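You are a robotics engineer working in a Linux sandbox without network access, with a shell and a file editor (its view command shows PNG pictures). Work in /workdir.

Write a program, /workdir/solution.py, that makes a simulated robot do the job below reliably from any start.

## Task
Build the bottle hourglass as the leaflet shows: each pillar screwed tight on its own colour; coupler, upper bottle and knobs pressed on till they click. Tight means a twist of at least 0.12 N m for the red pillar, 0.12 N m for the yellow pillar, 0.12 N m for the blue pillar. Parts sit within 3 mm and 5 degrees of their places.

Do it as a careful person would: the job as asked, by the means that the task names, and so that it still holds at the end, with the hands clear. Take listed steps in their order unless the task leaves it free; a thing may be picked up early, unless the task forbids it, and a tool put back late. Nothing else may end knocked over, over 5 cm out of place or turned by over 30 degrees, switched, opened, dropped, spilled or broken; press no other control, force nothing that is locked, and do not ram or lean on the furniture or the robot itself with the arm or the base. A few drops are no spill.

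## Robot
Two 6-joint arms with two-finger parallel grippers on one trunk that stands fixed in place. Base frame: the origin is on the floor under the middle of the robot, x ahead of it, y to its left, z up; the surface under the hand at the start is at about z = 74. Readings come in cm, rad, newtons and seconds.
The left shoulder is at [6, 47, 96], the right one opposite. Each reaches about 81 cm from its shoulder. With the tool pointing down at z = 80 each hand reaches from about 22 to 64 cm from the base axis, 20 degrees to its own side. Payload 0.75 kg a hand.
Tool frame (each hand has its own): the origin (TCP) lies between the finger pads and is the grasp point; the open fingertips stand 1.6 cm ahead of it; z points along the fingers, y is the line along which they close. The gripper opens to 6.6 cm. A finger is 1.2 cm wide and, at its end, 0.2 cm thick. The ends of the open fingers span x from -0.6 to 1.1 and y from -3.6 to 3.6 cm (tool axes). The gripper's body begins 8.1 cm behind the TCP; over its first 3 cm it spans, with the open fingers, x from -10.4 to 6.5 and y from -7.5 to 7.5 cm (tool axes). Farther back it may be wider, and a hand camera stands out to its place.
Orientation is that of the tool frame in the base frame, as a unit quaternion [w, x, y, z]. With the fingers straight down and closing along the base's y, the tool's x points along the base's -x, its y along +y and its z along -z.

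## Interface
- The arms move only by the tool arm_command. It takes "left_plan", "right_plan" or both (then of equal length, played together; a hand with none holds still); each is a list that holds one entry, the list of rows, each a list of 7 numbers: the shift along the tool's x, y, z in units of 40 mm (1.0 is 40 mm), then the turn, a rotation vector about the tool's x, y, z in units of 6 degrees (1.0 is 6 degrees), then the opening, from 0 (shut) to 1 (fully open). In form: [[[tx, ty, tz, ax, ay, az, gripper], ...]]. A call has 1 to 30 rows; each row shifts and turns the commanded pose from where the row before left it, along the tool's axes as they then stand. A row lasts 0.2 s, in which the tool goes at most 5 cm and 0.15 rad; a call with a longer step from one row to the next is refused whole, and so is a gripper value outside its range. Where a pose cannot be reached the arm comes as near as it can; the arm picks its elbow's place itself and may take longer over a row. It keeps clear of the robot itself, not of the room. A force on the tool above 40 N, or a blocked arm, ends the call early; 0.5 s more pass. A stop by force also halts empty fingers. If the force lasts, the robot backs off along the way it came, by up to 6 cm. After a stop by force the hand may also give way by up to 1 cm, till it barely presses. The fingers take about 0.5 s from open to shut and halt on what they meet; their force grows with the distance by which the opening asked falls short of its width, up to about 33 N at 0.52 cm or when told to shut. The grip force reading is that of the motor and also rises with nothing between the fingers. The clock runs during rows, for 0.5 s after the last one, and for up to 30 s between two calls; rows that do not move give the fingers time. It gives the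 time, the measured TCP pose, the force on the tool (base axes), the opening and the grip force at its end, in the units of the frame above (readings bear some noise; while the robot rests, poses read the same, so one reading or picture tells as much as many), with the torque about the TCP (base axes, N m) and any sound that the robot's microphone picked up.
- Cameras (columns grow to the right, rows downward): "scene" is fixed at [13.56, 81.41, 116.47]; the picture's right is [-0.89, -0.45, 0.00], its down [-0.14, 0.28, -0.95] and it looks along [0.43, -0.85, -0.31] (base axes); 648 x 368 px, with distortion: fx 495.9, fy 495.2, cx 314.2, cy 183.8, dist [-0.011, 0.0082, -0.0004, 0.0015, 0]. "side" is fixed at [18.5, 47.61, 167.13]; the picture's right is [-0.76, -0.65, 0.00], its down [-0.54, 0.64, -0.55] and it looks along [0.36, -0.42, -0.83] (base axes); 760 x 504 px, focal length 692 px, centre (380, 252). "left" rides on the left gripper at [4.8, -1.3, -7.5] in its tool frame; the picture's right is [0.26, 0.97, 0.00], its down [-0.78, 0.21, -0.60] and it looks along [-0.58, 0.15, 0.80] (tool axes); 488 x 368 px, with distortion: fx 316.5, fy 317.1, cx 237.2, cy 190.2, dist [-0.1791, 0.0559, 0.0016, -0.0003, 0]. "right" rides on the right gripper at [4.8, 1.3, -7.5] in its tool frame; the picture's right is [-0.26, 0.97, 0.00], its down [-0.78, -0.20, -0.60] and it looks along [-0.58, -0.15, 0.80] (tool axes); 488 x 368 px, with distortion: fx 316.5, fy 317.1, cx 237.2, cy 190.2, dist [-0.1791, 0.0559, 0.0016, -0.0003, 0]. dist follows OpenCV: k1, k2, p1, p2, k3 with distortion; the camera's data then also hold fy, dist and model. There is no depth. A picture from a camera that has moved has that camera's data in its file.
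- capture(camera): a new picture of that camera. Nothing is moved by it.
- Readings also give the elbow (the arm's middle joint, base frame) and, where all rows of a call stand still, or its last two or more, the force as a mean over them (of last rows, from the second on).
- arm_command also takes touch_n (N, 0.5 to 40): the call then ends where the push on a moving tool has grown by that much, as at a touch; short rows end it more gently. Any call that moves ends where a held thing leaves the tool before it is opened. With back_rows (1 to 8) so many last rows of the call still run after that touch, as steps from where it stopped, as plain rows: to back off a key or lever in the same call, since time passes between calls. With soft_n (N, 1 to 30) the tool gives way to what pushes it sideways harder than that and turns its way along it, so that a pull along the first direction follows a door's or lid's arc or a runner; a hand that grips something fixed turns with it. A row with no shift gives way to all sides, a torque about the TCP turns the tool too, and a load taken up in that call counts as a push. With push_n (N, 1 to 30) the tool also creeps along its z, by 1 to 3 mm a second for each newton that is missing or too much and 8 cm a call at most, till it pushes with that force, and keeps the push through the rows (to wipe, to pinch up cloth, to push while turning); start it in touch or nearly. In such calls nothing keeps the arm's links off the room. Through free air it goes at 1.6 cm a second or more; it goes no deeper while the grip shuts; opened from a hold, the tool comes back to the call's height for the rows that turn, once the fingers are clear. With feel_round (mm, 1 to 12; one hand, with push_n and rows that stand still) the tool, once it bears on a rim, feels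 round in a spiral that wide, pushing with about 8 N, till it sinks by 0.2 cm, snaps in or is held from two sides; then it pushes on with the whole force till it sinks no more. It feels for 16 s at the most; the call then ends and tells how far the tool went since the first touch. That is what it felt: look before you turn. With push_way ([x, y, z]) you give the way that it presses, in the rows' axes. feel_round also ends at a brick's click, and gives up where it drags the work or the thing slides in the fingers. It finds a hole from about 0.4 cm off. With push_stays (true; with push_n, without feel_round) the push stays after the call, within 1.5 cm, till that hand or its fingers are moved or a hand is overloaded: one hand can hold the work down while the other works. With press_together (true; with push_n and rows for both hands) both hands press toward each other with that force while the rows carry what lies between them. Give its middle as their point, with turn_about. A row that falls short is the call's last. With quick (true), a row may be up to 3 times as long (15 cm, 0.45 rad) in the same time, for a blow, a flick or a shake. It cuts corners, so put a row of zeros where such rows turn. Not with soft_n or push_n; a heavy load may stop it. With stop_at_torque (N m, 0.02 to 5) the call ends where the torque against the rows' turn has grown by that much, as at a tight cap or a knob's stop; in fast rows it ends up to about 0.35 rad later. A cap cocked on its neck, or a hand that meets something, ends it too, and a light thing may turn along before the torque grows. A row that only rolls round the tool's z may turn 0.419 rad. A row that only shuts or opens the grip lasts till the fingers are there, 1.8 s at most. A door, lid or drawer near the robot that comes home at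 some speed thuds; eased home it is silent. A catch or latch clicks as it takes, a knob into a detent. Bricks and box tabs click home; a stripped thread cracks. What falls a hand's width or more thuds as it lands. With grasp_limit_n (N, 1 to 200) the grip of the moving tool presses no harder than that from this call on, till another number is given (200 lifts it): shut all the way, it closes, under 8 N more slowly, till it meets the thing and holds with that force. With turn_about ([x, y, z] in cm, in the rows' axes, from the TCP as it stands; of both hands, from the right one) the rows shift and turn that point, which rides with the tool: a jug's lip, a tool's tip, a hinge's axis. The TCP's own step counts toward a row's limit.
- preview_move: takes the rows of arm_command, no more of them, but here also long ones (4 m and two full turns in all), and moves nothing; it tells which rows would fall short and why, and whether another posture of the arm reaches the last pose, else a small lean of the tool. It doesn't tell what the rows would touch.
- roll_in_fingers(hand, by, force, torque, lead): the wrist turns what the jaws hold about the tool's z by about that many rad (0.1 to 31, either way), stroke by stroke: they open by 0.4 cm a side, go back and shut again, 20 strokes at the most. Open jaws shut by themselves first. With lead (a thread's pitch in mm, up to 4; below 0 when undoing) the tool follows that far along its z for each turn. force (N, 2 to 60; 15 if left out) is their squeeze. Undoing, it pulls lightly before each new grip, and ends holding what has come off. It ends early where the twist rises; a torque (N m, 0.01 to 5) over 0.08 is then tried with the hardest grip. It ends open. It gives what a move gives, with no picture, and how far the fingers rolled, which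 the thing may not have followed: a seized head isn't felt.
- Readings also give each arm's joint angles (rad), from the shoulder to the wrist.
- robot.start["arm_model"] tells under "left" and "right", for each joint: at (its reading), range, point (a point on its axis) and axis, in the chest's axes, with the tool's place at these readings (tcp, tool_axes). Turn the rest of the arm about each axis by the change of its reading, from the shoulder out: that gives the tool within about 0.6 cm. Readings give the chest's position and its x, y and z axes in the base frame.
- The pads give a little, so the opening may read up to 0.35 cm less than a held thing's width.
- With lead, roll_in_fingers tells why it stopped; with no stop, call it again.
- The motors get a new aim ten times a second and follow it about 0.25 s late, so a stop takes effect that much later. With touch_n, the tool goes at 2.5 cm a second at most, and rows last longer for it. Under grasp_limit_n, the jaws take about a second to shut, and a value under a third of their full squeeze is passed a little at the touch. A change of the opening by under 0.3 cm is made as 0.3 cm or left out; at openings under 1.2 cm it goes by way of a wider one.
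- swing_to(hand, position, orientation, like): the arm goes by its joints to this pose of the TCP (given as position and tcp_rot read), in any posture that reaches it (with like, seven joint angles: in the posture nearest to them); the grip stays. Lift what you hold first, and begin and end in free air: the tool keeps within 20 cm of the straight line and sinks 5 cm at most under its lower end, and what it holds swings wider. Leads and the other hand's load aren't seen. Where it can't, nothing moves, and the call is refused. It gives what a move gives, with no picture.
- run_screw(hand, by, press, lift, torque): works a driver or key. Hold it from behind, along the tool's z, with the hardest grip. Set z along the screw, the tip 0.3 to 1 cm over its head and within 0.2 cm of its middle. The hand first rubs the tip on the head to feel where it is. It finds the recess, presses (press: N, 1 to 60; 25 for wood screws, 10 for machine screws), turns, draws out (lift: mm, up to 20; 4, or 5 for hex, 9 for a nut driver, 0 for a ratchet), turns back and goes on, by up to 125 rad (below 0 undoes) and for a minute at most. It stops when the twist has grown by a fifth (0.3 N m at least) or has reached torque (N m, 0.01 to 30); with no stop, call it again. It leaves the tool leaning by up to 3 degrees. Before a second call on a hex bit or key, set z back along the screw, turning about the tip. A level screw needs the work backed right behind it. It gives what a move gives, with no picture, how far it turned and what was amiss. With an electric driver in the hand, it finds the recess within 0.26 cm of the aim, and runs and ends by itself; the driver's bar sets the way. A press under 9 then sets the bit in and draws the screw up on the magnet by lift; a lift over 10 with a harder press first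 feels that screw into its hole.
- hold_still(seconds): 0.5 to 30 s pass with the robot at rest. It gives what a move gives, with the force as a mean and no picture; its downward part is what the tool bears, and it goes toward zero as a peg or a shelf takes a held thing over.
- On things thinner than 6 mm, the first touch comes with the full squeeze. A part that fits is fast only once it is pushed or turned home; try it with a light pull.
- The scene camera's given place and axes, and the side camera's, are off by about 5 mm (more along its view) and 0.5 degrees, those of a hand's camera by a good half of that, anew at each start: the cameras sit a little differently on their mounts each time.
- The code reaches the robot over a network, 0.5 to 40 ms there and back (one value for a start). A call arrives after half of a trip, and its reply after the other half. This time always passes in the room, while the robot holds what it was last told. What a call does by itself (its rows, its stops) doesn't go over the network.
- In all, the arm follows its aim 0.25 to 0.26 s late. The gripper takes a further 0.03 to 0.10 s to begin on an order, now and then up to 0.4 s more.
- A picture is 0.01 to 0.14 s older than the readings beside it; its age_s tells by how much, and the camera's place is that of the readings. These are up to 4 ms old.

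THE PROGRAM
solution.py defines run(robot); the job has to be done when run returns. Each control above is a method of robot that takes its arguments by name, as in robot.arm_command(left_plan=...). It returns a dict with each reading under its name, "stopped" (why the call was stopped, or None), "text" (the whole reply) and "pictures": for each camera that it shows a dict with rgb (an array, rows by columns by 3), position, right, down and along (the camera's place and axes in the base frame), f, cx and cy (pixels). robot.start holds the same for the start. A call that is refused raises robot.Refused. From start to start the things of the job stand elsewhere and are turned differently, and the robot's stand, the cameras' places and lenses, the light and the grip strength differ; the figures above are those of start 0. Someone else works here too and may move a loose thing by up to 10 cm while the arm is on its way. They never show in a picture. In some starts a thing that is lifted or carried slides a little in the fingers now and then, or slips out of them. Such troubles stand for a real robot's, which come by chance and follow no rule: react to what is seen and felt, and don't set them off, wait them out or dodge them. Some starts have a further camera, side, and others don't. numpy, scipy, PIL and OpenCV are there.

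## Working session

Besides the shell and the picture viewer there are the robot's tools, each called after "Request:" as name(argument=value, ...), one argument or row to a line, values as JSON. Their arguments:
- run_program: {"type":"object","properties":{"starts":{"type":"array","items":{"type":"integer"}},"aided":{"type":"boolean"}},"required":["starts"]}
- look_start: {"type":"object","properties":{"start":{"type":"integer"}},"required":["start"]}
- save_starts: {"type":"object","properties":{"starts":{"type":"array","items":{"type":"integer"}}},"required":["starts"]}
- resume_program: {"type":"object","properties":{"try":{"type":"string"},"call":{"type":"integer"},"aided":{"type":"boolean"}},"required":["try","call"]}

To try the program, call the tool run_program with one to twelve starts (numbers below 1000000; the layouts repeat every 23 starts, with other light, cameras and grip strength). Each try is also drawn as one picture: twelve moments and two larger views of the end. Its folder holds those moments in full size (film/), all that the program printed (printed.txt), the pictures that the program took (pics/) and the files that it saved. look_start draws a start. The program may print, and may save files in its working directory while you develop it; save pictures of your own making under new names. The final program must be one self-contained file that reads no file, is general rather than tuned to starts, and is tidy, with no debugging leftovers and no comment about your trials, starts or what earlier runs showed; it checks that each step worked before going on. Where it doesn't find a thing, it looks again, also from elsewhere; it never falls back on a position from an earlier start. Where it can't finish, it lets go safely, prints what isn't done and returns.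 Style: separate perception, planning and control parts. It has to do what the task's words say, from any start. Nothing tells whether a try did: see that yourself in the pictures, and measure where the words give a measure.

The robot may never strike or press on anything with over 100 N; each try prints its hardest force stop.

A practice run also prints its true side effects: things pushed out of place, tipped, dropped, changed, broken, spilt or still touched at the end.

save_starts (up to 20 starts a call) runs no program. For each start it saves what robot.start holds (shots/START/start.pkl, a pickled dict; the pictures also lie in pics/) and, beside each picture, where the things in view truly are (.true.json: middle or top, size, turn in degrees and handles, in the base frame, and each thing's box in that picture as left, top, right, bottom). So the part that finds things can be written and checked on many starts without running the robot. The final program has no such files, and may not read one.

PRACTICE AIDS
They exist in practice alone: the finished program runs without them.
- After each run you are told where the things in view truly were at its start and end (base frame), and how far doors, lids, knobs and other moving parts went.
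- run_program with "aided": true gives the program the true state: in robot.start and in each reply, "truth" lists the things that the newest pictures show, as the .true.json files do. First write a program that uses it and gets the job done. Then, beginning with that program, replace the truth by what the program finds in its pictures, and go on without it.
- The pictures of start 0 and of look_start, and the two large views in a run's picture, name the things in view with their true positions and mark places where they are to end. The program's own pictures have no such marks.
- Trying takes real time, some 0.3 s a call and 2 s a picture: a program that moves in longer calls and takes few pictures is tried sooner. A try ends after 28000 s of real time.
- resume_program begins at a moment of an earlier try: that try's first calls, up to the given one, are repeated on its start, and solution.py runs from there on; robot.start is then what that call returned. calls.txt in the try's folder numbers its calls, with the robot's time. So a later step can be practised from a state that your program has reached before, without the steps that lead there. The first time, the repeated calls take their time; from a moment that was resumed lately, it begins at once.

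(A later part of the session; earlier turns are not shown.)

```bash
cd /workdir; cat src/28_colours.py src/30_vision.py src/35_calibration.py
```

```text
# Each material's colours, from pale to deep, as log(red / green) and log(blue / green), and their scatter.
COLOURS = {"red": ((0.5, -0.05), (1.6, -0.45), 0.18), "yellow": ((0.04, -0.35), (0.33, -1.95), 0.14),
           "blue": ((-0.03, 0.3), (-0.35, 0.8), 0.16), "wood": ((0.14, -0.1), (0.55, -0.5), 0.11),
           "brass": ((0.03, -0.22), (0.35, -1.4), 0.11), "cork": ((0.21, -0.33), (0.48, -0.85), 0.09),
           "sand": ((0.38, -0.35), (0.75, -1.7), 0.14), "beech": ((0.11, -0.28), (0.33, -0.5), 0.08),
           "black": ((0.0, 0.0), (0.06, -0.1), 0.1), "grey": ((0.0, 0.02), (0.04, -0.04), 0.08),
           "tape": ((0.05, -0.07), (0.17, -0.24), 0.07)}
# By how much, at least, the log of the brightness lies under that of the picture as a whole.
DARKNESS = {"black": 0.15}
DULL = ("wood", "black", "glass")


# ======================================================================================
# Perception
# ======================================================================================

@dataclass
class Edges:
    """Points on the edges of a shape, each with a second point along its edge and a third on its face."""

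    points: np.ndarray
    ahead: np.ndarray
    inside: np.ndarray
    materials: np.ndarray

    @staticmethod
    def of(points, along, inward, material):
        return Edges(points, points + 0.02 * unit(along), points + 0.02 * unit(inward), np.full(len(points), material))

    @staticmethod
    def joined(pieces):
        return Edges(*[np.concatenate(column) for column in zip(*[vars(p).values() for p in pieces])])

    def where(self, kept):
        return Edges(*[column[kept] for column in vars(self).values()])

    def moved(self, pose):
        return Edges(transform(pose, self.points), transform(pose, self.ahead), transform(pose, self.inside), self.materials)


def lathe_edges(shape, eye, spacing):
    """The rims, paint borders and side contours of a turned shape, as seen from an eye in its frame."""
    corners, pieces = shape.profile, []
    steps = np.roll(corners, -1, axis=0) - corners
    normals = unit(steps[:, ::-1] * [1, -1])
    for k, (radius, height) in enumerate(corners):
        material, before = shape.materials[k], shape.materials[k - 1]
        if radius > 0:
            outward = at_height(circle(1, int(2 * np.pi * radius / spacing) + 6), 0)
            points, along = outward * radius + height * UP, np.cross(UP, outward)
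            seen = [np.sum((eye - points) * (outward * r + z * UP), axis=1) > 0 for r, z in normals[[k - 1, k]]]
            bend = normals[k - 1] @ steps[k] / np.linalg.norm(steps[k])
            marked = seen[0] & seen[1] & (material != before or normals[k - 1] @ normals[k] < 0.7)
            faces = (before, -steps[k - 1]), (material, steps[k])
            for side, (face, (r, z)) in enumerate(faces):
                kept = seen[side] & ~seen[1 - side] & (bend < 0) | marked & (side == (before in DULL))
                pieces.append(Edges.of(points, along, outward * r + z * UP, face).where(kept))
        if normals[k, 0] > 0.2:
            count = int(np.linalg.norm(steps[k]) / spacing) + 1
            r, z = (corners[k] + np.outer((np.arange(count) + 0.5) / count, steps[k])).T
            cosine = (r - normals[k, 1] / normals[k, 0] * (eye[2] - z)) / max(np.hypot(*eye[:2]), 1e-6)
            for way in (1, -1):
                angles = heading(eye) + way * np.arccos(np.clip(cosine, -1, 1))
                outward = np.c_[np.cos(angles), np.sin(angles), 0 * angles]
                pieces.append(Edges.of(outward * r[:, None] + np.outer(z, UP), outward * steps[k, 0] + steps[k, 1] * UP,
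                                       -outward * normals[k, 0] - normals[k, 1] * UP, material).where(abs(cosine) < 0.97))
    return Edges.joined(pieces)


def plate_edges(shape, eye, spacing):
    """The outline of a plate and the holes and paint spots on the face that an eye in its frame sees."""
    near, far = (shape.height, 0) if eye[2] > shape.height / 2 else (0, shape.height)
    rim = along_polyline(np.vstack([shape.corners, shape.corners[:1]]), 1.5 * spacing)
    middles, along = (rim[1:] + rim[:-1]) / 2, at_height(np.diff(rim, axis=0), 0)
    inward = np.cross(UP, along)
    facing = np.sum((eye - at_height(middles, far)) * inward, axis=1) < 0
    pieces = [Edges.of(at_height(middles, near), along, inward, shape.material),
              Edges.of(at_height(middles, far), along, 0 * along + (near - far) * UP, shape.material).where(facing)]
    for radius, centre, material in [(*hole, "hole") for hole in shape.holes] + shape.spots:
        outward = at_height(circle(1, int(2 * np.pi * radius / spacing) + 6), 0)
        pieces.append(Edges.of(outward * radius + [*centre, near], np.cross(UP, outward), -outward, material))
    return Edges.joined(pieces)


def hidden(points, eyes, bodies, margin):
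    """Which points are hidden from their eyes, found by stepping along the lines of sight."""
    rays = eyes - points
    lengths = np.linalg.norm(rays, axis=1)
    rays, covered = rays / lengths[:, None], np.zeros(len(points), bool)
    for body in bodies:
        into = inverse(body.pose)
        starts, ways = transform(into, points), rays @ into[:3, :3].T + 1e-9
        bounds = np.array([body.shape.points.min(0) - 0.3, body.shape.points.max(0) + 0.3])
        crossings = np.sort((bounds[:, None] - starts) / ways, axis=0)
        first, last = np.maximum(crossings[0].max(1), 0.2), np.minimum(crossings[1].min(1), lengths - 2)
        rows = np.flatnonzero((first < last) & ~covered)
        if len(rows):
            travel = np.linspace(first[rows], last[rows], 8 + 2 * int((last - first)[rows].max()))
            distances = body.shape.distance(starts[rows] + travel[..., None] * ways[rows])
            covered[rows] = np.any(distances < np.minimum(margin, 0.25 * travel - 0.1), axis=0)
    return covered


def colour_likeness(rgb, material):
    """How like a material each pixel's colour is, from 0 to 255."""
    pale, deep, scatter = COLOURS[material]
    red, green, blue = cv2.split(np.log(rgb + 8))
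    u, v, (du, dv) = red - green - pale[0], blue - green - pale[1], np.subtract(deep, pale).tolist()
    share = np.clip((u * du + v * dv) / (du * du + dv * dv), 0, 1)
    misfit = ((u - share * du) ** 2 + (v - share * dv) ** 2) / scatter ** 2
    if material in DARKNESS:
        misfit += (np.maximum(green - np.median(green[::8, ::8]) + DARKNESS[material], 0) / 0.25) ** 2
    return (255 * np.exp(-misfit / 2)).astype(np.uint8)


class Picture:
    """A picture with its camera, and the pieces of the robot that may be in the way."""

    def __init__(self, data, arm, q, robot_bodies):
        self.arm, self.q, self.given, self.robot_bodies = arm, q, camera_pose(data), robot_bodies
        self.camera, self.maps = arm.true_camera(q, self.given), {}
        self.focal = np.array([data["f"], data.get("fy", data["f"])])
        self.centre = np.array([data["cx"], data["cy"]])
        self.distortion = np.array(data.get("dist", np.zeros(5)), float)
        self.size = np.array(data["rgb"].shape[1::-1])
        self.rgb = cv2.GaussianBlur(data["rgb"].astype(np.float32), (0, 0), 0.7)
        dx, dy = [cv2.Sobel(self.rgb, cv2.CV_32F, *order, scale=1 / 8) for order in ((1, 0), (0, 1))]
        self.slopes = np.dstack([(dx * dx).sum(2), 2 * (dx * dy).sum(2), (dy * dy).sum(2)])

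    def project(self, points, camera=None):
        """Pixels of points; those far out of view come to lie outside the picture."""
        seen = transform(inverse(self.camera if camera is None else camera), points)
        flat = np.clip(seen[..., :2] / np.maximum(seen[..., 2:], 0.01), -1.4, 1.4)
        k1, k2, p1, p2, k3 = self.distortion
        x, y = flat[..., 0], flat[..., 1]
        r = x * x + y * y
        skew = np.stack([2 * p1 * x * y + p2 * (r + 2 * x * x), p1 * (r + 2 * y * y) + 2 * p2 * x * y], axis=-1)
        return (flat * (1 + r * (k1 + r * (k2 + r * k3)))[..., None] + skew) * self.focal + self.centre

    def on_level(self, pixels, height):
        """The points at a height that are seen at these pixels."""
        matrix = np.array([[self.focal[0], 0, self.centre[0]], [0, self.focal[1], self.centre[1]], [0, 0, 1]])
        flat = cv2.undistortPoints(np.asarray(pixels, float).reshape(-1, 1, 2), matrix, self.distortion)[:, 0]
        rays = at_height(flat, 1) @ self.camera[:3, :3].T
        return self.camera[:3, 3] + rays * (height - self.camera[2, 3]) / np.minimum(rays[:, 2:], -0.01)

    def within(self, pixels, border=3):
        return np.all((pixels > border) & (pixels < self.size - border), axis=-1)

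    def shows(self, points, others=()):
        shown = self.within(self.project(points))
        shown[shown] = ~hidden(points[shown], self.camera[:3, 3], [*self.robot_bodies, *others], 0.15)
        return shown

    def outline(self, body, step):
        """The edges that a body turns to the camera, about `step` pixels apart."""
        eye = transform(inverse(body.pose), self.camera[:3, 3])
        spacing = step * np.linalg.norm(self.camera[:3, 3] - body.middle) / self.focal[0]
        edges = Edges.joined([(lathe_edges if isinstance(look, Lathe) else plate_edges)(look, eye, spacing)
                              for look in body.shape.looks]).moved(body.pose)
        return edges.where(~hidden(edges.points, self.camera[:3, 3], opaque([body]), -0.07))

    def edges(self, body, others, step=4.0):
        """The edges of a body that are in view."""
        edges = self.outline(body, step)
        return edges.where(self.shows(edges.points, opaque([other for other in others if other is not body])))

    def trace(self, edges):
        """The pixels of edges, and their normals in the picture, pointing off their faces."""
        pixels = self.project(edges.points)
        normals = unit(self.project(edges.ahead) - pixels)[:, ::-1] * [1, -1]
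        return pixels, normals * np.where(np.sum(normals * (self.project(edges.inside) - pixels), axis=1) > 0, -1, 1)[:, None]

    def fits(self, edges, normals, spots):
        """How well each edge, with its normal, suits the picture at each of a row of pixels."""
        slopes, (x, y) = sample(self.slopes, spots), normals.T[..., None].astype(np.float32)
        across = slopes[..., 0] * (1.7 * x * x - 0.7) + slopes[..., 1] * (1.7 * x * y) + slopes[..., 2] * (1.7 * y * y - 0.7)
        strength = np.sqrt(np.maximum(across, 0))
        return strength / (strength + 5) * self.likeness(edges.materials, spots - 1.5 * normals[:, None])

    def vote(self, edges, reach):
        """The shift in pixels, up to `reach`, at which the edges fit the picture best."""
        pixels, normals = self.trace(edges)
        ticks = np.arange(-int(reach), int(reach) + 1) * 1.0
        shifts = np.stack(np.meshgrid(ticks, ticks), axis=-1).reshape(-1, 2)
        scores = self.fits(edges, normals, pixels[:, None] + shifts).mean(0)
        return shifts[np.argmax(scores * (1 - 0.15 * np.sum(shifts ** 2, axis=1) / max(reach, 1) ** 2))]

    def likeness(self, materials, spots):
        """How well the colours at some pixels suit the materials, one material for each row of them."""
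        found = np.ones(spots.shape[:2], np.float32)
        for material in set(materials) & set(COLOURS):
            found[materials == material] = 0.2 + 0.8 / 255 * sample(self.map(material), spots[materials == material])
        return found

    def map(self, material):
        if material not in self.maps:
            self.maps[material] = colour_likeness(self.rgb, material)
        return self.maps[material]

    def free_view(self):
        """A mask of the pixels that the camera's own fingers leave free."""
        if "free" not in self.maps:
            mask = self.maps["free"] = np.pad(np.ones(self.size[::-1] - 8, np.uint8), 4)
            for body in self.robot_bodies:
                points = transform(body.pose, body.shape.points)
                if body.name == "finger" and np.linalg.norm(body.pose[:3, 3] - self.camera[:3, 3]) < 12:
                    cv2.fillConvexPoly(mask, cv2.convexHull(self.project(points).astype(np.int32)), 0)
        return self.maps["free"]

    def match(self, edges, reach, shift=(0, 0)):
        """For each edge, the offset along its normal to the step in colour that suits it best, and a weight."""
        pixels, normals = self.trace(edges)
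        ticks = np.arange(-np.ceil(reach) - 1, np.ceil(reach) + 1.1, 0.5)
        spots = (pixels + shift)[:, None] + ticks[:, None] * normals[:, None]
        colours = sum(sample(self.rgb, spots + side * normals[:, None, ::-1] * [1, -1], cv2.INTER_CUBIC)
                      for side in (-1, 0, 1)) / 3
        slopes = np.linalg.norm(colours[:, 2:] - colours[:, :-2], axis=2)
        before, slope, after = slopes[:, :-2], slopes[:, 1:-1], slopes[:, 2:]
        weights = ((slope >= before) & (slope > after) & (slope > 2)) * slope / (slope + 6)
        weights *= self.likeness(edges.materials, spots[:, 2:-2] - 1.5 * normals[:, None])
        best = np.arange(len(pixels)), np.argmax(weights * np.exp(-0.7 * (ticks[2:-2] / reach) ** 2), axis=1)
        finer = 0.25 * (before - after)[best] / np.minimum((before - 2 * slope + after)[best], -1e-6)
        return ticks[2:-2][best[1]] + np.clip(finer, -0.3, 0.3) + normals @ shift, weights[best]


def sample(image, spots, interpolation=cv2.INTER_LINEAR):
    return cv2.remap(image, spots.astype(np.float32), None, interpolation, borderMode=cv2.BORDER_REPLICATE)


def opaque(bodies):
    return [Body(body.name, look, body.pose) for body in bodies for look in body.shape.looks if not look.clear]


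STILL = np.full(6, 1e-4)


@dataclass
class Guess:
    """Bodies that move as one, and the spread of their shift and of their turn about a pivot, along some axes."""

    bodies: list
    spread: np.ndarray
    pivot: np.ndarray = None
    axes: np.ndarray = field(default_factory=lambda: np.eye(3))
    support: np.ndarray = None


def share_found(guess):
    """The share of a fitted guess's edges that lie on edges in the pictures; few edges count for less."""
    return guess.support.sum() / (len(guess.support) + 4)


class Fit:
    """Moves guessed bodies, and the cameras a little, till their edges lie on the edges in the pictures."""

    CAMERA_SPREAD = np.array([0.12] * 3 + [0.2 * DEG] * 3)
    BANDS = (3.5, 3.0, 2.5, 2.0, 2.0)
    EDGE_NOISE = 0.5

    def __init__(self, pictures, guesses, others=(), camera_spread=CAMERA_SPREAD):
        self.pictures, self.guesses = pictures, guesses
        self.others = list({*others, *[body for guess in guesses for body in guess.bodies]})
        self.pivots = [guess.bodies[0].middle if guess.pivot is None else guess.pivot for guess in guesses]
        self.pivots += [picture.camera[:3, 3] for picture in pictures]
        scales = [np.kron(np.eye(2), guess.axes) / guess.spread for guess in guesses]
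        cameras = np.broadcast_to(camera_spread, (len(pictures), 6))
        self.prior = block_diag(*[scale @ scale.T for scale in scales], np.diag(cameras.ravel() ** -2))
        self.changes = np.zeros((len(self.pivots), 6))
        self.leeway = [np.linalg.norm(guess.spread[:3]) + 0.2 for guess in guesses]

    def run(self, reach=28):
        """Each guess is first searched for, up to `reach` pixels off; with none it is only refined."""
        for stage, band in list(enumerate(self.BANDS))[0 if reach else 3:]:
            pairs = []
            for (i, guess), (k, picture) in itertools.product(enumerate(self.guesses), enumerate(self.pictures)):
                edges = Edges.joined([picture.edges(body, self.others) for body in guess.bodies])
                if len(edges.points) < 8:
                    continue
                scale = picture.focal[0] / np.linalg.norm(edges.points.mean(0) - picture.camera[:3, 3])
                shift = np.zeros(2) if stage else picture.vote(edges, min(1.3 * self.leeway[i] * scale + 2, reach))
                pixels, normals = picture.trace(edges)
                offsets, weights = picture.match(edges, band, shift)
                pairs.append([i, k, edges.points, normals, np.sum(pixels * normals, axis=1) + offsets, weights])
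            for softness in (band / 2 if stage else 8, band / 2, band / 3):
                misses = self.improve(pairs, softness)
        for i, guess in enumerate(self.guesses):
            fits = [np.minimum(pair[5] / 0.5, 1) / (1 + miss ** 4) for pair, miss in zip(pairs, misses) if pair[0] == i]
            guess.support = np.concatenate(fits + [np.zeros(0)])
        return self

    def improve(self, pairs, softness):
        """One Gauss-Newton step; it gives each edge's miss in pixels."""
        normal, gradient, misses = self.prior.copy(), self.prior @ self.changes.ravel(), []
        for i, k, points, normals, targets, weights in pairs:
            picture, j = self.pictures[k], len(self.guesses) + k
            offsets = np.sum(picture.project(points + 0.01 * np.eye(4, 3)[:, None]) * normals, axis=2)
            slopes, miss = (offsets[:3] - offsets[3]).T / 0.01, offsets[3] - targets
            jacobian = np.zeros((len(points), *self.changes.shape))
            jacobian[:, i] = np.c_[slopes, np.cross(points - self.pivots[i], slopes)]
            jacobian[:, j] = -np.c_[slopes, np.cross(points - self.pivots[j], slopes)]
            jacobian = jacobian.reshape(len(points), -1)
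            weighted = jacobian.T * weights / (1 + (miss / softness) ** 2) ** 2 / self.EDGE_NOISE ** 2
            normal, gradient = normal + weighted @ jacobian, gradient + weighted @ miss
            misses.append(miss)
        self.covariance = np.linalg.inv(normal)
        steps = -(self.covariance @ gradient).reshape(-1, 6)
        motions = [make_pose(pivot) @ small_pose(step) @ make_pose(-pivot) for pivot, step in zip(self.pivots, steps)]
        for guess, motion in zip(self.guesses, motions):
            for body in guess.bodies:
                body.pose = motion @ body.pose
        for picture, motion in zip(self.pictures, motions[len(self.guesses):]):
            picture.camera = motion @ picture.camera
        for pair in pairs:
            pair[2] = transform(motions[pair[0]], pair[2])
        self.changes, self.pivots = self.changes + steps, self.pivots + steps[:, :3]
        return misses


def paint_spots(picture, colour, height):
    """The middles of the patches of a paint that are about as large as a ring on the foot."""
    hue, saturation, value = cv2.split(cv2.cvtColor(picture.rgb.astype(np.uint8), cv2.COLOR_RGB2HSV))
    mask = {"red": ((hue < 5) | (hue > 168)) & (saturation > 90) & (value > 90),
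            "yellow": (hue > 19) & (hue < 36) & (saturation > 100) & (value > 120),
            "blue": (hue > 103) & (hue < 135) & (saturation > 60) & (value > 60)}[colour]
    for contour in cv2.findContours(mask.astype(np.uint8), cv2.RETR_EXTERNAL, cv2.CHAIN_APPROX_NONE)[0]:
        if len(contour) > 15:
            middle, radius = cv2.minEnclosingCircle(picture.on_level(contour, height)[:, :2].astype(np.float32))
            if 1.0 < radius < 2.1:
                yield np.array([*middle, TABLE])


def find_foot(picture, others):
    """The foot's pose as this picture shows it, from any two of its coloured rings, or None."""
    spots = [list(paint_spots(picture, colour, TABLE + FOOT.height)) for colour in PILLAR_COLOURS]
    best, camera = (0.55, None, picture.camera), picture.camera
    for i, j in ((0, 1), (1, 2), (2, 0)):
        side = PILLAR_SPOTS[j] - PILLAR_SPOTS[i]
        for a, b in itertools.product(spots[i], spots[j]):
            if abs(np.linalg.norm(b - a) / np.linalg.norm(side) - 1) < 0.15 and best[0] < 0.8:
                rotation = about_z(heading(b - a) - heading(side))
                middle = (a + b) / 2 - rotation[:, :2] @ (PILLAR_SPOTS[i] + side / 2)
                foot, picture.camera = Body("foot", FOOT, make_pose(middle, rotation)), camera
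                guess = Guess([foot], STILL)
                for _ in range(2):
                    Fit([picture], [guess], others, Calibration.LOOSE).run(reach=3)
                if len(guess.support) > 80 and guess.support.mean() > best[0]:
                    best = guess.support.mean(), foot.pose, picture.camera
    picture.camera = best[2]
    return best[1]


class Calibration:
    """Learns the errors of both arms, and the foot's place, from where the cameras see the foot.

    The foot gets a new place whenever it may have moved.
    """

    LOOSE = np.array([3.0] * 3 + [4 * DEG] * 3)
    NOISE = np.array([0.04] * 3 + [0.08 * DEG] * 3)

    def __init__(self, arms):
        self.arms, self.sightings, self.places = arms, [], []

    @property
    def foot_pose(self):
        return make_pose([*self.places[-1][:2], TABLE], about_z(self.places[-1][2]))

    def new_place(self, pose):
        self.places.append(np.array([*pose[:2, 3], heading(pose[:, 0])]))

    def add(self, picture, frame, others):
        """Takes in a picture whose camera has been fitted to the frame, the bodies fixed on the foot."""
        guess = Guess(frame, STILL)
        fit = Fit([picture], [guess], others, self.LOOSE).run(reach=0)
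        if guess.support.sum() < 60 or guess.support.mean() < 0.5:
            return False
        arm, q, given = picture.arm, picture.q, picture.given
        camera = arm.true_camera(q, given)
        slopes = np.zeros((6, len(self.arms), len(arm.errors)))
        slopes[:, self.arms.index(arm)] = np.transpose([
            difference(arm.true_camera(q, given, arm.errors + 1e-4 * change), camera) / 1e-4
            for change in np.eye(len(arm.errors))])
        weight = np.linalg.inv(fit.covariance[6:, 6:] + np.diag(self.NOISE ** 2))
        self.sightings.append((arm, q, given, inverse(frame[0].pose) @ picture.camera,
                               slopes.reshape(6, -1), weight, len(self.places) - 1))
        for _ in range(4):
            self.improve()
        return True

    def improve(self):
        """One Gauss-Newton step over all sightings, in which those that disagree count little."""
        errors = np.concatenate([arm.errors for arm in self.arms])
        prior = np.tile(ArmModel.ERROR_SPREAD, len(self.arms)) ** -2
        normal = np.diag(np.r_[prior, np.full(3 * len(self.places), 0.01)])
        gradient, self.surprises = np.r_[prior * errors, np.zeros(3 * len(self.places))], []
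        for arm, q, given, seen, slopes, weight, place in self.sightings:
            x, y, yaw = self.places[place]
            measured = make_pose([x, y, TABLE], about_z(yaw)) @ seen
            miss = difference(arm.true_camera(q, given), measured)
            moves = np.zeros((6, len(self.places), 3))
            moves[:, place] = np.c_[np.eye(6, 2), np.r_[np.cross(UP, measured[:3, 3] - [x, y, 0]), UP]]
            jacobian = np.c_[slopes, -moves.reshape(6, -1)]
            self.surprises.append(np.sqrt(miss @ weight @ miss))
            weighted = jacobian.T @ weight / max(1.0, self.surprises[-1] / 4)
            normal, gradient = normal + weighted @ jacobian, gradient + weighted @ miss
        step = -np.linalg.solve(normal, gradient)
        for arm, values in zip(self.arms, np.split(errors + step[:len(errors)], len(self.arms))):
            arm.errors = values
        self.places = list(self.places + step[len(errors):].reshape(-1, 3))
```

```bash
cd /workdir; cat src/40_survey.py src/50_planning.py
```

```text
LIKELY, SURE = 0.38, 0.5


def resting(shape, rotation, spot, floor):
    """The pose of a shape that rests on a floor with its middle over a spot."""
    middle = rotation[:, 2] * shape.height / 2
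    return make_pose([spot[0] - middle[0], spot[1] - middle[1], floor - (shape.points @ rotation[2]).min()], rotation)


def floor_under(spot, things):
    on_tray = any(np.all(np.abs(transform(inverse(body.pose), [*spot[:2], TABLE])[:2]) < TRAY.corners[2])
                  for body in things if body.name == "tray floor")
    return TRAY_FLOOR if on_tray else TABLE


def nearest_pictures(pictures, points, count):
    """The pictures that show some of the points, the fullest and nearest first."""
    def worth(picture):
        share = sample(picture.free_view(), picture.project(points)[None], cv2.INTER_NEAREST).mean()
        return share / np.linalg.norm(picture.camera[:3, 3] - points.mean(0)) ** 2

    return [picture for picture in sorted(pictures, key=worth, reverse=True)[:count] if worth(picture) > 0]


def sweep(pictures, shape, rotations, area, step=0.25, tile=8.0):
    """Tries a resting shape all over an area; gives the best score, spot and rotation of each patch."""
    if not rotations:
        return []
    ticks = np.arange(step / 2, tile, step) - tile / 2
    shifts = np.stack(np.meshgrid(ticks, ticks), axis=-1).reshape(-1, 2)
    found = []
    for centre in itertools.product(*[np.arange(low + tile / 2, high + tile / 2, tile) for low, high in area]):
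        corners = at_height(centre + circle(max(tile / 2, shape.radius), 8), TRAY_FLOOR + shape.height / 2)
        chosen = nearest_pictures(pictures, corners, 3)
        scores = np.zeros((len(rotations), len(shifts)))
        for score, rotation in zip(scores, rotations):
            body, counts = Body("trial", shape, resting(shape, rotation, centre, TABLE + 0.3 * (shape is not TRAY))), 20
            for picture in chosen:
                edges = picture.outline(body, 5)
                edges = edges.where(np.linspace(0, len(edges.points) - 1, 40).astype(int))
                pixels, normals = picture.trace(edges)
                slopes = picture.project(edges.points + np.eye(2, 3)[:, None]) - pixels
                spots = pixels[:, None] + shifts @ slopes.transpose(1, 0, 2)
                free = sample(picture.free_view(), spots, cv2.INTER_NEAREST)
                score += np.sum(picture.fits(edges, normals, spots) * free, axis=0)
                counts = counts + free.sum(0)
            score /= counts
        best = scores.max(0).reshape(len(ticks), -1).astype(np.float32)
        for k in np.flatnonzero((best == cv2.dilate(best, np.ones((7, 7)))) & (best > 0.15)):
            found.append((best.flat[k], centre + shifts[k], rotations[scores[:, k].argmax()]))
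    return sorted(found, key=lambda trial: -trial[0])


def evidence(pictures, body, things):
    """How well pictures bear out a body: about 0.2 by chance and 0.4 to 0.8 where it is."""
    total, count = 0.0, 12
    for picture in pictures:
        edges = picture.edges(body, things, 3)
        if len(edges.points):
            pixels, normals = picture.trace(edges)
            total += picture.fits(edges, normals, pixels[:, None] + [[-0.5], [0.5]] * normals[:, None]).max(1).sum()
            count += len(pixels)
    return total / count


def settle(pictures, body, things, spread, reach=6):
    """Fits a body to the pictures that show it best, and gives the evidence for it."""
    chosen = [copy.copy(picture) for picture in nearest_pictures(pictures, transform(body.pose, body.shape.points[::3]), 4)]
    Fit(chosen, [Guess([body], np.array(spread))], things).run(reach)
    return evidence(chosen, body, things)


def overlaps(body, things):
    """Whether a body takes up the room of any of the things; it may stand in the stands."""
    for other in things:
        if other.name == "stand":
            continue
        for a, b in ((body, other), (other, body)):
            points = transform(inverse(b.pose) @ a.pose, a.shape.points)
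            inside = b.shape.distance(points)
            if isinstance(b.shape, Lathe) and b.shape.height < 4:
                inside = np.maximum(np.hypot(*points[:, :2].T) - b.shape.radius,
                                    np.abs(points[:, 2] - b.shape.height / 2) - b.shape.height / 2)
            if inside.min() < -0.15 and np.mean(inside < 0.1) > 0.1 or np.linalg.norm(a.middle - b.middle) < 0.8:
                return True
    return False


def standing_turns(shape):
    return [about_z(angle * DEG) for angle in range(0, 360 // shape.symmetry, 8)]


def lying_turns(shape):
    count = 12 if shape.height < 4 else 3 * int(shape.height) + 6
    return [about_z(k * 2 * np.pi / count) @ about_y(np.pi / 2) for k in range(count)] if isinstance(shape, Lathe) else []


def candidates(pictures, shape, rotations, area, things, count):
    """The likeliest resting bodies of a shape that are not among the things, each with its evidence."""
    found, stilts = [], 0.9 * (shape is YOKE)
    for _, spot, rotation in sweep(pictures, shape, rotations, area):
        body = Body("", shape, resting(shape, rotation, spot, floor_under(spot, things) + stilts))
        if len(found) < count and not overlaps(body, things + [other for _, other in found]):
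            found.append((settle(pictures, body, things, [0.4, 0.4, 0.03 + stilts, 0.005, 0.005, 0.07]), body))
    return [(score, body) for score, body in found if not overlaps(body, things)]


def find_tray(pictures, side, things):
    """The fittings of the tray on one side, or none if the pictures do not show it."""
    turns = [about_z(angle * DEG) for angle in range(-21, 22, 3)]
    best = SURE, None
    for _, spot, rotation in sweep(pictures, TRAY, turns, [(46, 62), sorted((8 * side, 40 * side))], 0.5)[:3]:
        tray = Body("tray", TRAY, resting(TRAY, rotation, spot, TABLE))
        score = [settle(pictures, tray, things, [0.5, 0.5, 0.03, 0.002, 0.002, 0.05]) for _ in range(2)][-1]
        best = max(best, (score, tray.pose), key=lambda trial: trial[0])
    return [] if best[1] is None else [Body(b.name, b.shape, best[1] @ b.pose) for b in TRAY_FITTINGS[side]]


def find_parts(pictures, parts, area, things):
    """Gives parts the poses that together explain the pictures best; those not found get None."""
    choices = []
    for shape in dict.fromkeys(part.shape for part in parts):
        alike = [part for part in parts if part.shape is shape]
        found = candidates(pictures, shape, standing_turns(shape), area, things, len(alike) + 2)
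        if sum(score > SURE for score, _ in found) < len(alike):
            found += candidates(pictures, shape, lying_turns(shape), area, things, len(alike) + 2)
        found = [(score - LIKELY, body) for score, body in found if score > LIKELY]
        choices.append((alike, list(itertools.combinations(found + [(0, None)] * len(alike), len(alike)))))
    plans = [(0, [])]
    clash = functools.cache(lambda a, b: a is not None and b is not None and overlaps(a, [b]))
    for _, options in choices:
        plans = [(total + sum(score for score, _ in option), bodies + [body for _, body in option])
                 for total, bodies in plans for option in options]
        plans = [plan for plan in plans if not any(clash(*pair) for pair in itertools.combinations(plan[1], 2))]
        plans = sorted(plans, key=lambda plan: -plan[0])[:60]
    for part, body in zip([part for alike, _ in choices for part in alike], plans[0][1]):
        part.pose = None if body is None else body.pose


def examine(pictures, part, things):
    """Fits a loose part to close pictures, trying a small one every way up; gives the share of its edges found."""
    shape, floor, cameras = part.shape, floor_under(part.middle, things), 1.7 * Fit.CAMERA_SPREAD
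    others = [body for body in things if body is not part]
    Fit(pictures, [Guess([part], np.array([0.5, 0.5, 0.15, 0.05, 0.05, 0.05]))], others, cameras).run()
    poses = [part.pose]
    if shape in (KNOB, COUPLER):
        turns = [np.eye(3), about_y(np.pi), *lying_turns(shape)]
        poses += [resting(shape, rotation, part.middle, floor) for rotation in turns]
    trials = [Guess([Body(part.name, shape, pose)], np.array([0.2, 0.2, 0.1, 0.15, 0.15, 0.15])) for pose in poses]
    for guess in trials:
        copies = [copy.copy(picture) for picture in pictures]
        for reach in (6, 1):
            Fit(copies, [guess], others).run(reach)
    best = max(trials, key=lambda guess: np.sum(guess.support - 0.55))
    part.pose = best.bodies[0].pose
    if tilt_of(part.pose) < (15 if shape is KNOB else 4) * DEG:
        part.pose = turned_about(part.pose, part.middle, aligning(part.pose[:3, 2], UP))
    return share_found(best)


# ======================================================================================
# Planning
# ======================================================================================

@dataclass
class Load:
    """What a hand has between its fingers: their opening, and a shape with its pose in the tool frame."""

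    opening: float
    shape: object = None
    pose: np.ndarray = None
    lean: float = np.pi


class Space:
    """The room that one arm has among obstacles."""

    FAR, SAFE, FREE = 3.0, 2.2, 1.5
    FOREARM = np.outer(np.arange(4, 32, 3), UP)

    def __init__(self, arm, obstacles):
        self.arm, self.bodies = arm, list(obstacles)
        self.obstacles = [(body.shape, inverse(body.pose)) for body in obstacles]
        corners = [transform(body.pose, body.shape.points) for body in obstacles]
        self.low = np.array([c.min(0) for c in corners]) - self.FAR
        self.high = np.array([c.max(0) for c in corners]) + self.FAR

    def gaps(self, postures, load, table=True):
        """The least distance to the obstacles and the table at each posture, up to FAR."""
        cloud, padding = self.arm.gripper.cloud(load.opening)
        if load.shape is not None:
            cloud = np.vstack([cloud, transform(load.pose, load.shape.points)])
        padding = np.r_[padding, np.zeros(len(cloud) - len(padding)), np.full(len(self.FOREARM), 4.5)]
        links = [self.arm.links(q) for q in postures]
        points = np.array([np.vstack([transform(tool, cloud), transform(forearm, self.FOREARM)])
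                           for _, forearm, tool in links], np.float32)
        gaps = np.minimum((points[..., 2] - padding).min(1) - TABLE * table, self.FAR)
        lows, highs = points.min(1) - 2, points.max(1) + 2
        for (shape, into), low, high in zip(self.obstacles, self.low, self.high):
            near = np.flatnonzero(np.all((highs > low) & (lows < high), axis=1))
            if len(near):
                within = np.all(np.abs(points[near] - (low + high) / 2) < (high - low) / 2 + padding[:, None], axis=2)
                rows, columns = np.nonzero(within)
                distances = shape.distance(transform(into, points[near[rows], columns])) - padding[columns]
                np.minimum.at(gaps, near[rows], distances)
        return gaps

    def way_out(self, q, load, lift=0.0, ways=()):
        """The roomiest way from a tight spot into free air: up by `lift`, then along a line or two.

        It gives the least gap on the way and the postures, from q on.
        """
        pose = self.arm.true_pose(q)
        lifted = shifted(pose, lift * UP)
        rise = self.arm.line(q, [lifted]) if lift else []
        if rise is None:
            return -np.inf, []
        rise = [q] + rise
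        start, back = self.gaps(rise, Load(load.opening)).min(), -pose[:3, 2]
        flat = unit(back * [1, 1, 0] + 0.05 * UP)
        choices = [[19 * way] for way in (back, unit(back + UP), flat, *ways)]
        best = -np.inf, -np.inf, []
        for shifts in choices + [[26 * UP], [0.7 * flat + UP, 0.7 * flat + 26 * UP]]:
            traced = self.arm.trace(rise[-1], [shifted(lifted, shift) for shift in shifts], 1.2)
            line, gaps = [], np.zeros(0)
            while not np.any(gaps[1:] >= self.FREE) and gaps.min(initial=np.inf) > max(best[0] - 0.1, 0):
                more = [p for p in itertools.islice(traced, 4) if p is not None]
                if not more:
                    break
                line, gaps = line + more, np.r_[gaps, self.gaps(more, load)]
            if np.any(gaps[1:] >= self.FREE):
                count = np.argmax(gaps[1:] >= self.FREE) + 2
                least = min(start, gaps[:count].min())
                merit = min(least, 1.0) + 0.1 * min(gaps[:count].min(), 1.0) - 0.008 * count
                if merit > best[0]:
                    best = merit, least, rise + line[:count]
        return best[1:]

    def swing_path(self, start, end):
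        steps = np.abs(end - start) @ [40, 40, 30, 10, 15, 8] / 2.5
        return list(np.linspace(start, end, int(steps) + 2))

    def detours(self, q):
        """Postures like q, drawn up and back."""
        pose = self.arm.read_pose(q)
        inward = unit((self.arm.shoulder - pose[:3, 3]) * [1, 1, 0])
        found = [q]
        for up, back in list(itertools.product((0, 5, 12, 22), (0, 7, 17)))[1:]:
            via = np.r_[self.arm.nearest_reading(shifted(pose, up * UP + back * inward), q)[:3], q[3:]]
            via[4] -= (via[1:3] - q[1:3]).sum() * np.cos(q[3])
            if np.any(via != q) and np.all(via > self.arm.limits[0] + 0.06) and np.all(via < self.arm.limits[1] - 0.06):
                found.append(via)
        return found

    def route(self, start, end, load):
        """The postures to swing through from start to end, or None."""
        ends = [(self.arm.true_pose(q)[:3, 3], gap) for q, gap in zip((start, end), self.gaps([start, end], load))]
        known = {}

        def clear(a, b):
            key = a.tobytes() + b.tobytes()
            if key not in known:
                path = self.swing_path(a, b)
                poses = np.array([self.arm.true_pose(q) for q in path])
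                needed = np.minimum(self.SAFE, np.min([min(gap, self.FREE) - 0.3 + 0.15 * np.linalg.norm(
                    poses[:, :3, 3] - place, axis=1) for place, gap in ends], axis=0))
                upright = load.shape is None or max(tilt_of(pose @ load.pose) for pose in poses) <= load.lean
                known[key] = (upright and np.all(self.gaps(path[::4], load) >= needed[::4])
                              and np.all(self.gaps(path, load) >= needed))
            return known[key]

        def legs(*stops):
            return [(a, b) for a, b in zip(stops, stops[1:]) if np.any(a != b)]

        routes = [legs(start, a, b, end) for a in self.detours(start) for b in self.detours(end)]
        for route in sorted(routes, key=lambda r: sum(len(self.swing_path(*leg)) + 6 for leg in r)):
            if all(clear(*leg) for leg in route[:1] + route[::-1]):
                return [b for _, b in route]
        return None


@dataclass
class Grip:
    """A way to hold a part: the tool's pose in the part's frame, the width there and the opening to come with."""

    pose: np.ndarray
    width: float
    opening: float
    drawback: float = 0.0


def grips(spot, pitches, width, opening, depth=0.0, azimuth=0.0):
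    """Grips on a spot of a part, which lies `depth` ahead of the TCP; the first pitch is liked best."""
    return [Grip(make_pose(spot, leaning(azimuth, pitch * DEG)) @ make_pose([-0.35, 0, -depth]),
                 width, opening, 0.004 * abs(pitch - pitches[0])) for pitch in pitches]


@dataclass
class Stance:
    """A posture at a part, with the ways between it and free air, each starting at that posture."""

    merit: float
    q: np.ndarray
    loaded: list
    empty: list


def best_stance(space, shape, pose, grip, lift, opening, ways=(), least=0.08):
    """Finds the best turn round a part's axis at which to take it from a pose or leave it there."""
    held = Load(grip.width, shape if grip.width else None, inverse(grip.pose))
    turns = np.arange(shape.symmetry) * 2 * np.pi / shape.symmetry
    postures = [q for angle in turns for q in space.arm.postures(pose @ make_pose(rotation=about_z(angle)) @ grip.pose)
                if abs(q[3]) < 2.4]
    if not postures:
        return None
    gaps = np.minimum(space.gaps(postures, Load(opening)), space.gaps(postures, Load(grip.width)))
    merits = np.minimum(gaps, 1.0) - [space.arm.strain(q) for q in postures]
    around = Space(space.arm, space.bodies + [Body("part", shape, pose)])
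    best = None
    for k in [k for k in np.argsort(-merits) if gaps[k] > least][:6]:
        if best and best.merit > merits[k] - 0.05:
            break
        loaded_gap, loaded = space.way_out(postures[k], held, lift, ways)
        empty_gap, empty = around.way_out(postures[k], Load(opening), 0, ways)
        gap = min(loaded_gap, gaps[k], empty_gap + 0.7)
        merit = min(gap, 1.0) - space.arm.strain(postures[k])
        if min(loaded_gap, empty_gap) > least and (best is None or merit > best.merit):
            best = Stance(merit, postures[k], loaded, empty)
    return best


def view_postures(arm, target, distance, swerve, elevation, roll, dodge=9 * DEG):
    """The postures from which the camera looks at a target, swerved from the shoulder's line to it.

    The target lies by `dodge` off the middle of the picture, on the side away from the fingers.
    """
    along = about_z(heading(target - arm.shoulder) + swerve * DEG) @ about_y(elevation * DEG)[:, 0]
    down = unit(UP - along * along[2])
    axes = np.c_[np.cross(down, along), down, along] @ about_z((roll - 15 * arm.side) * DEG) @ turn([-dodge, 0, 0])
    postures = arm.postures(make_pose(target - distance * along, axes) @ inverse(arm.true_mount()))
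    return [q for q in postures if abs(q[3]) < 2.2 and abs(q[5]) < 2.7]


def nearest_view(space, target, least_distance, swerve, elevation, roll, load):
    """The posture in free air that has such a view from the least distance, or None."""
    postures = [q for distance in least_distance * 1.09 ** np.arange(11)
                for q in view_postures(space.arm, target, distance, swerve, elevation, roll)]
    return next((q for q in postures if space.gaps([q], load)[0] > space.SAFE + 0.2), None)
```

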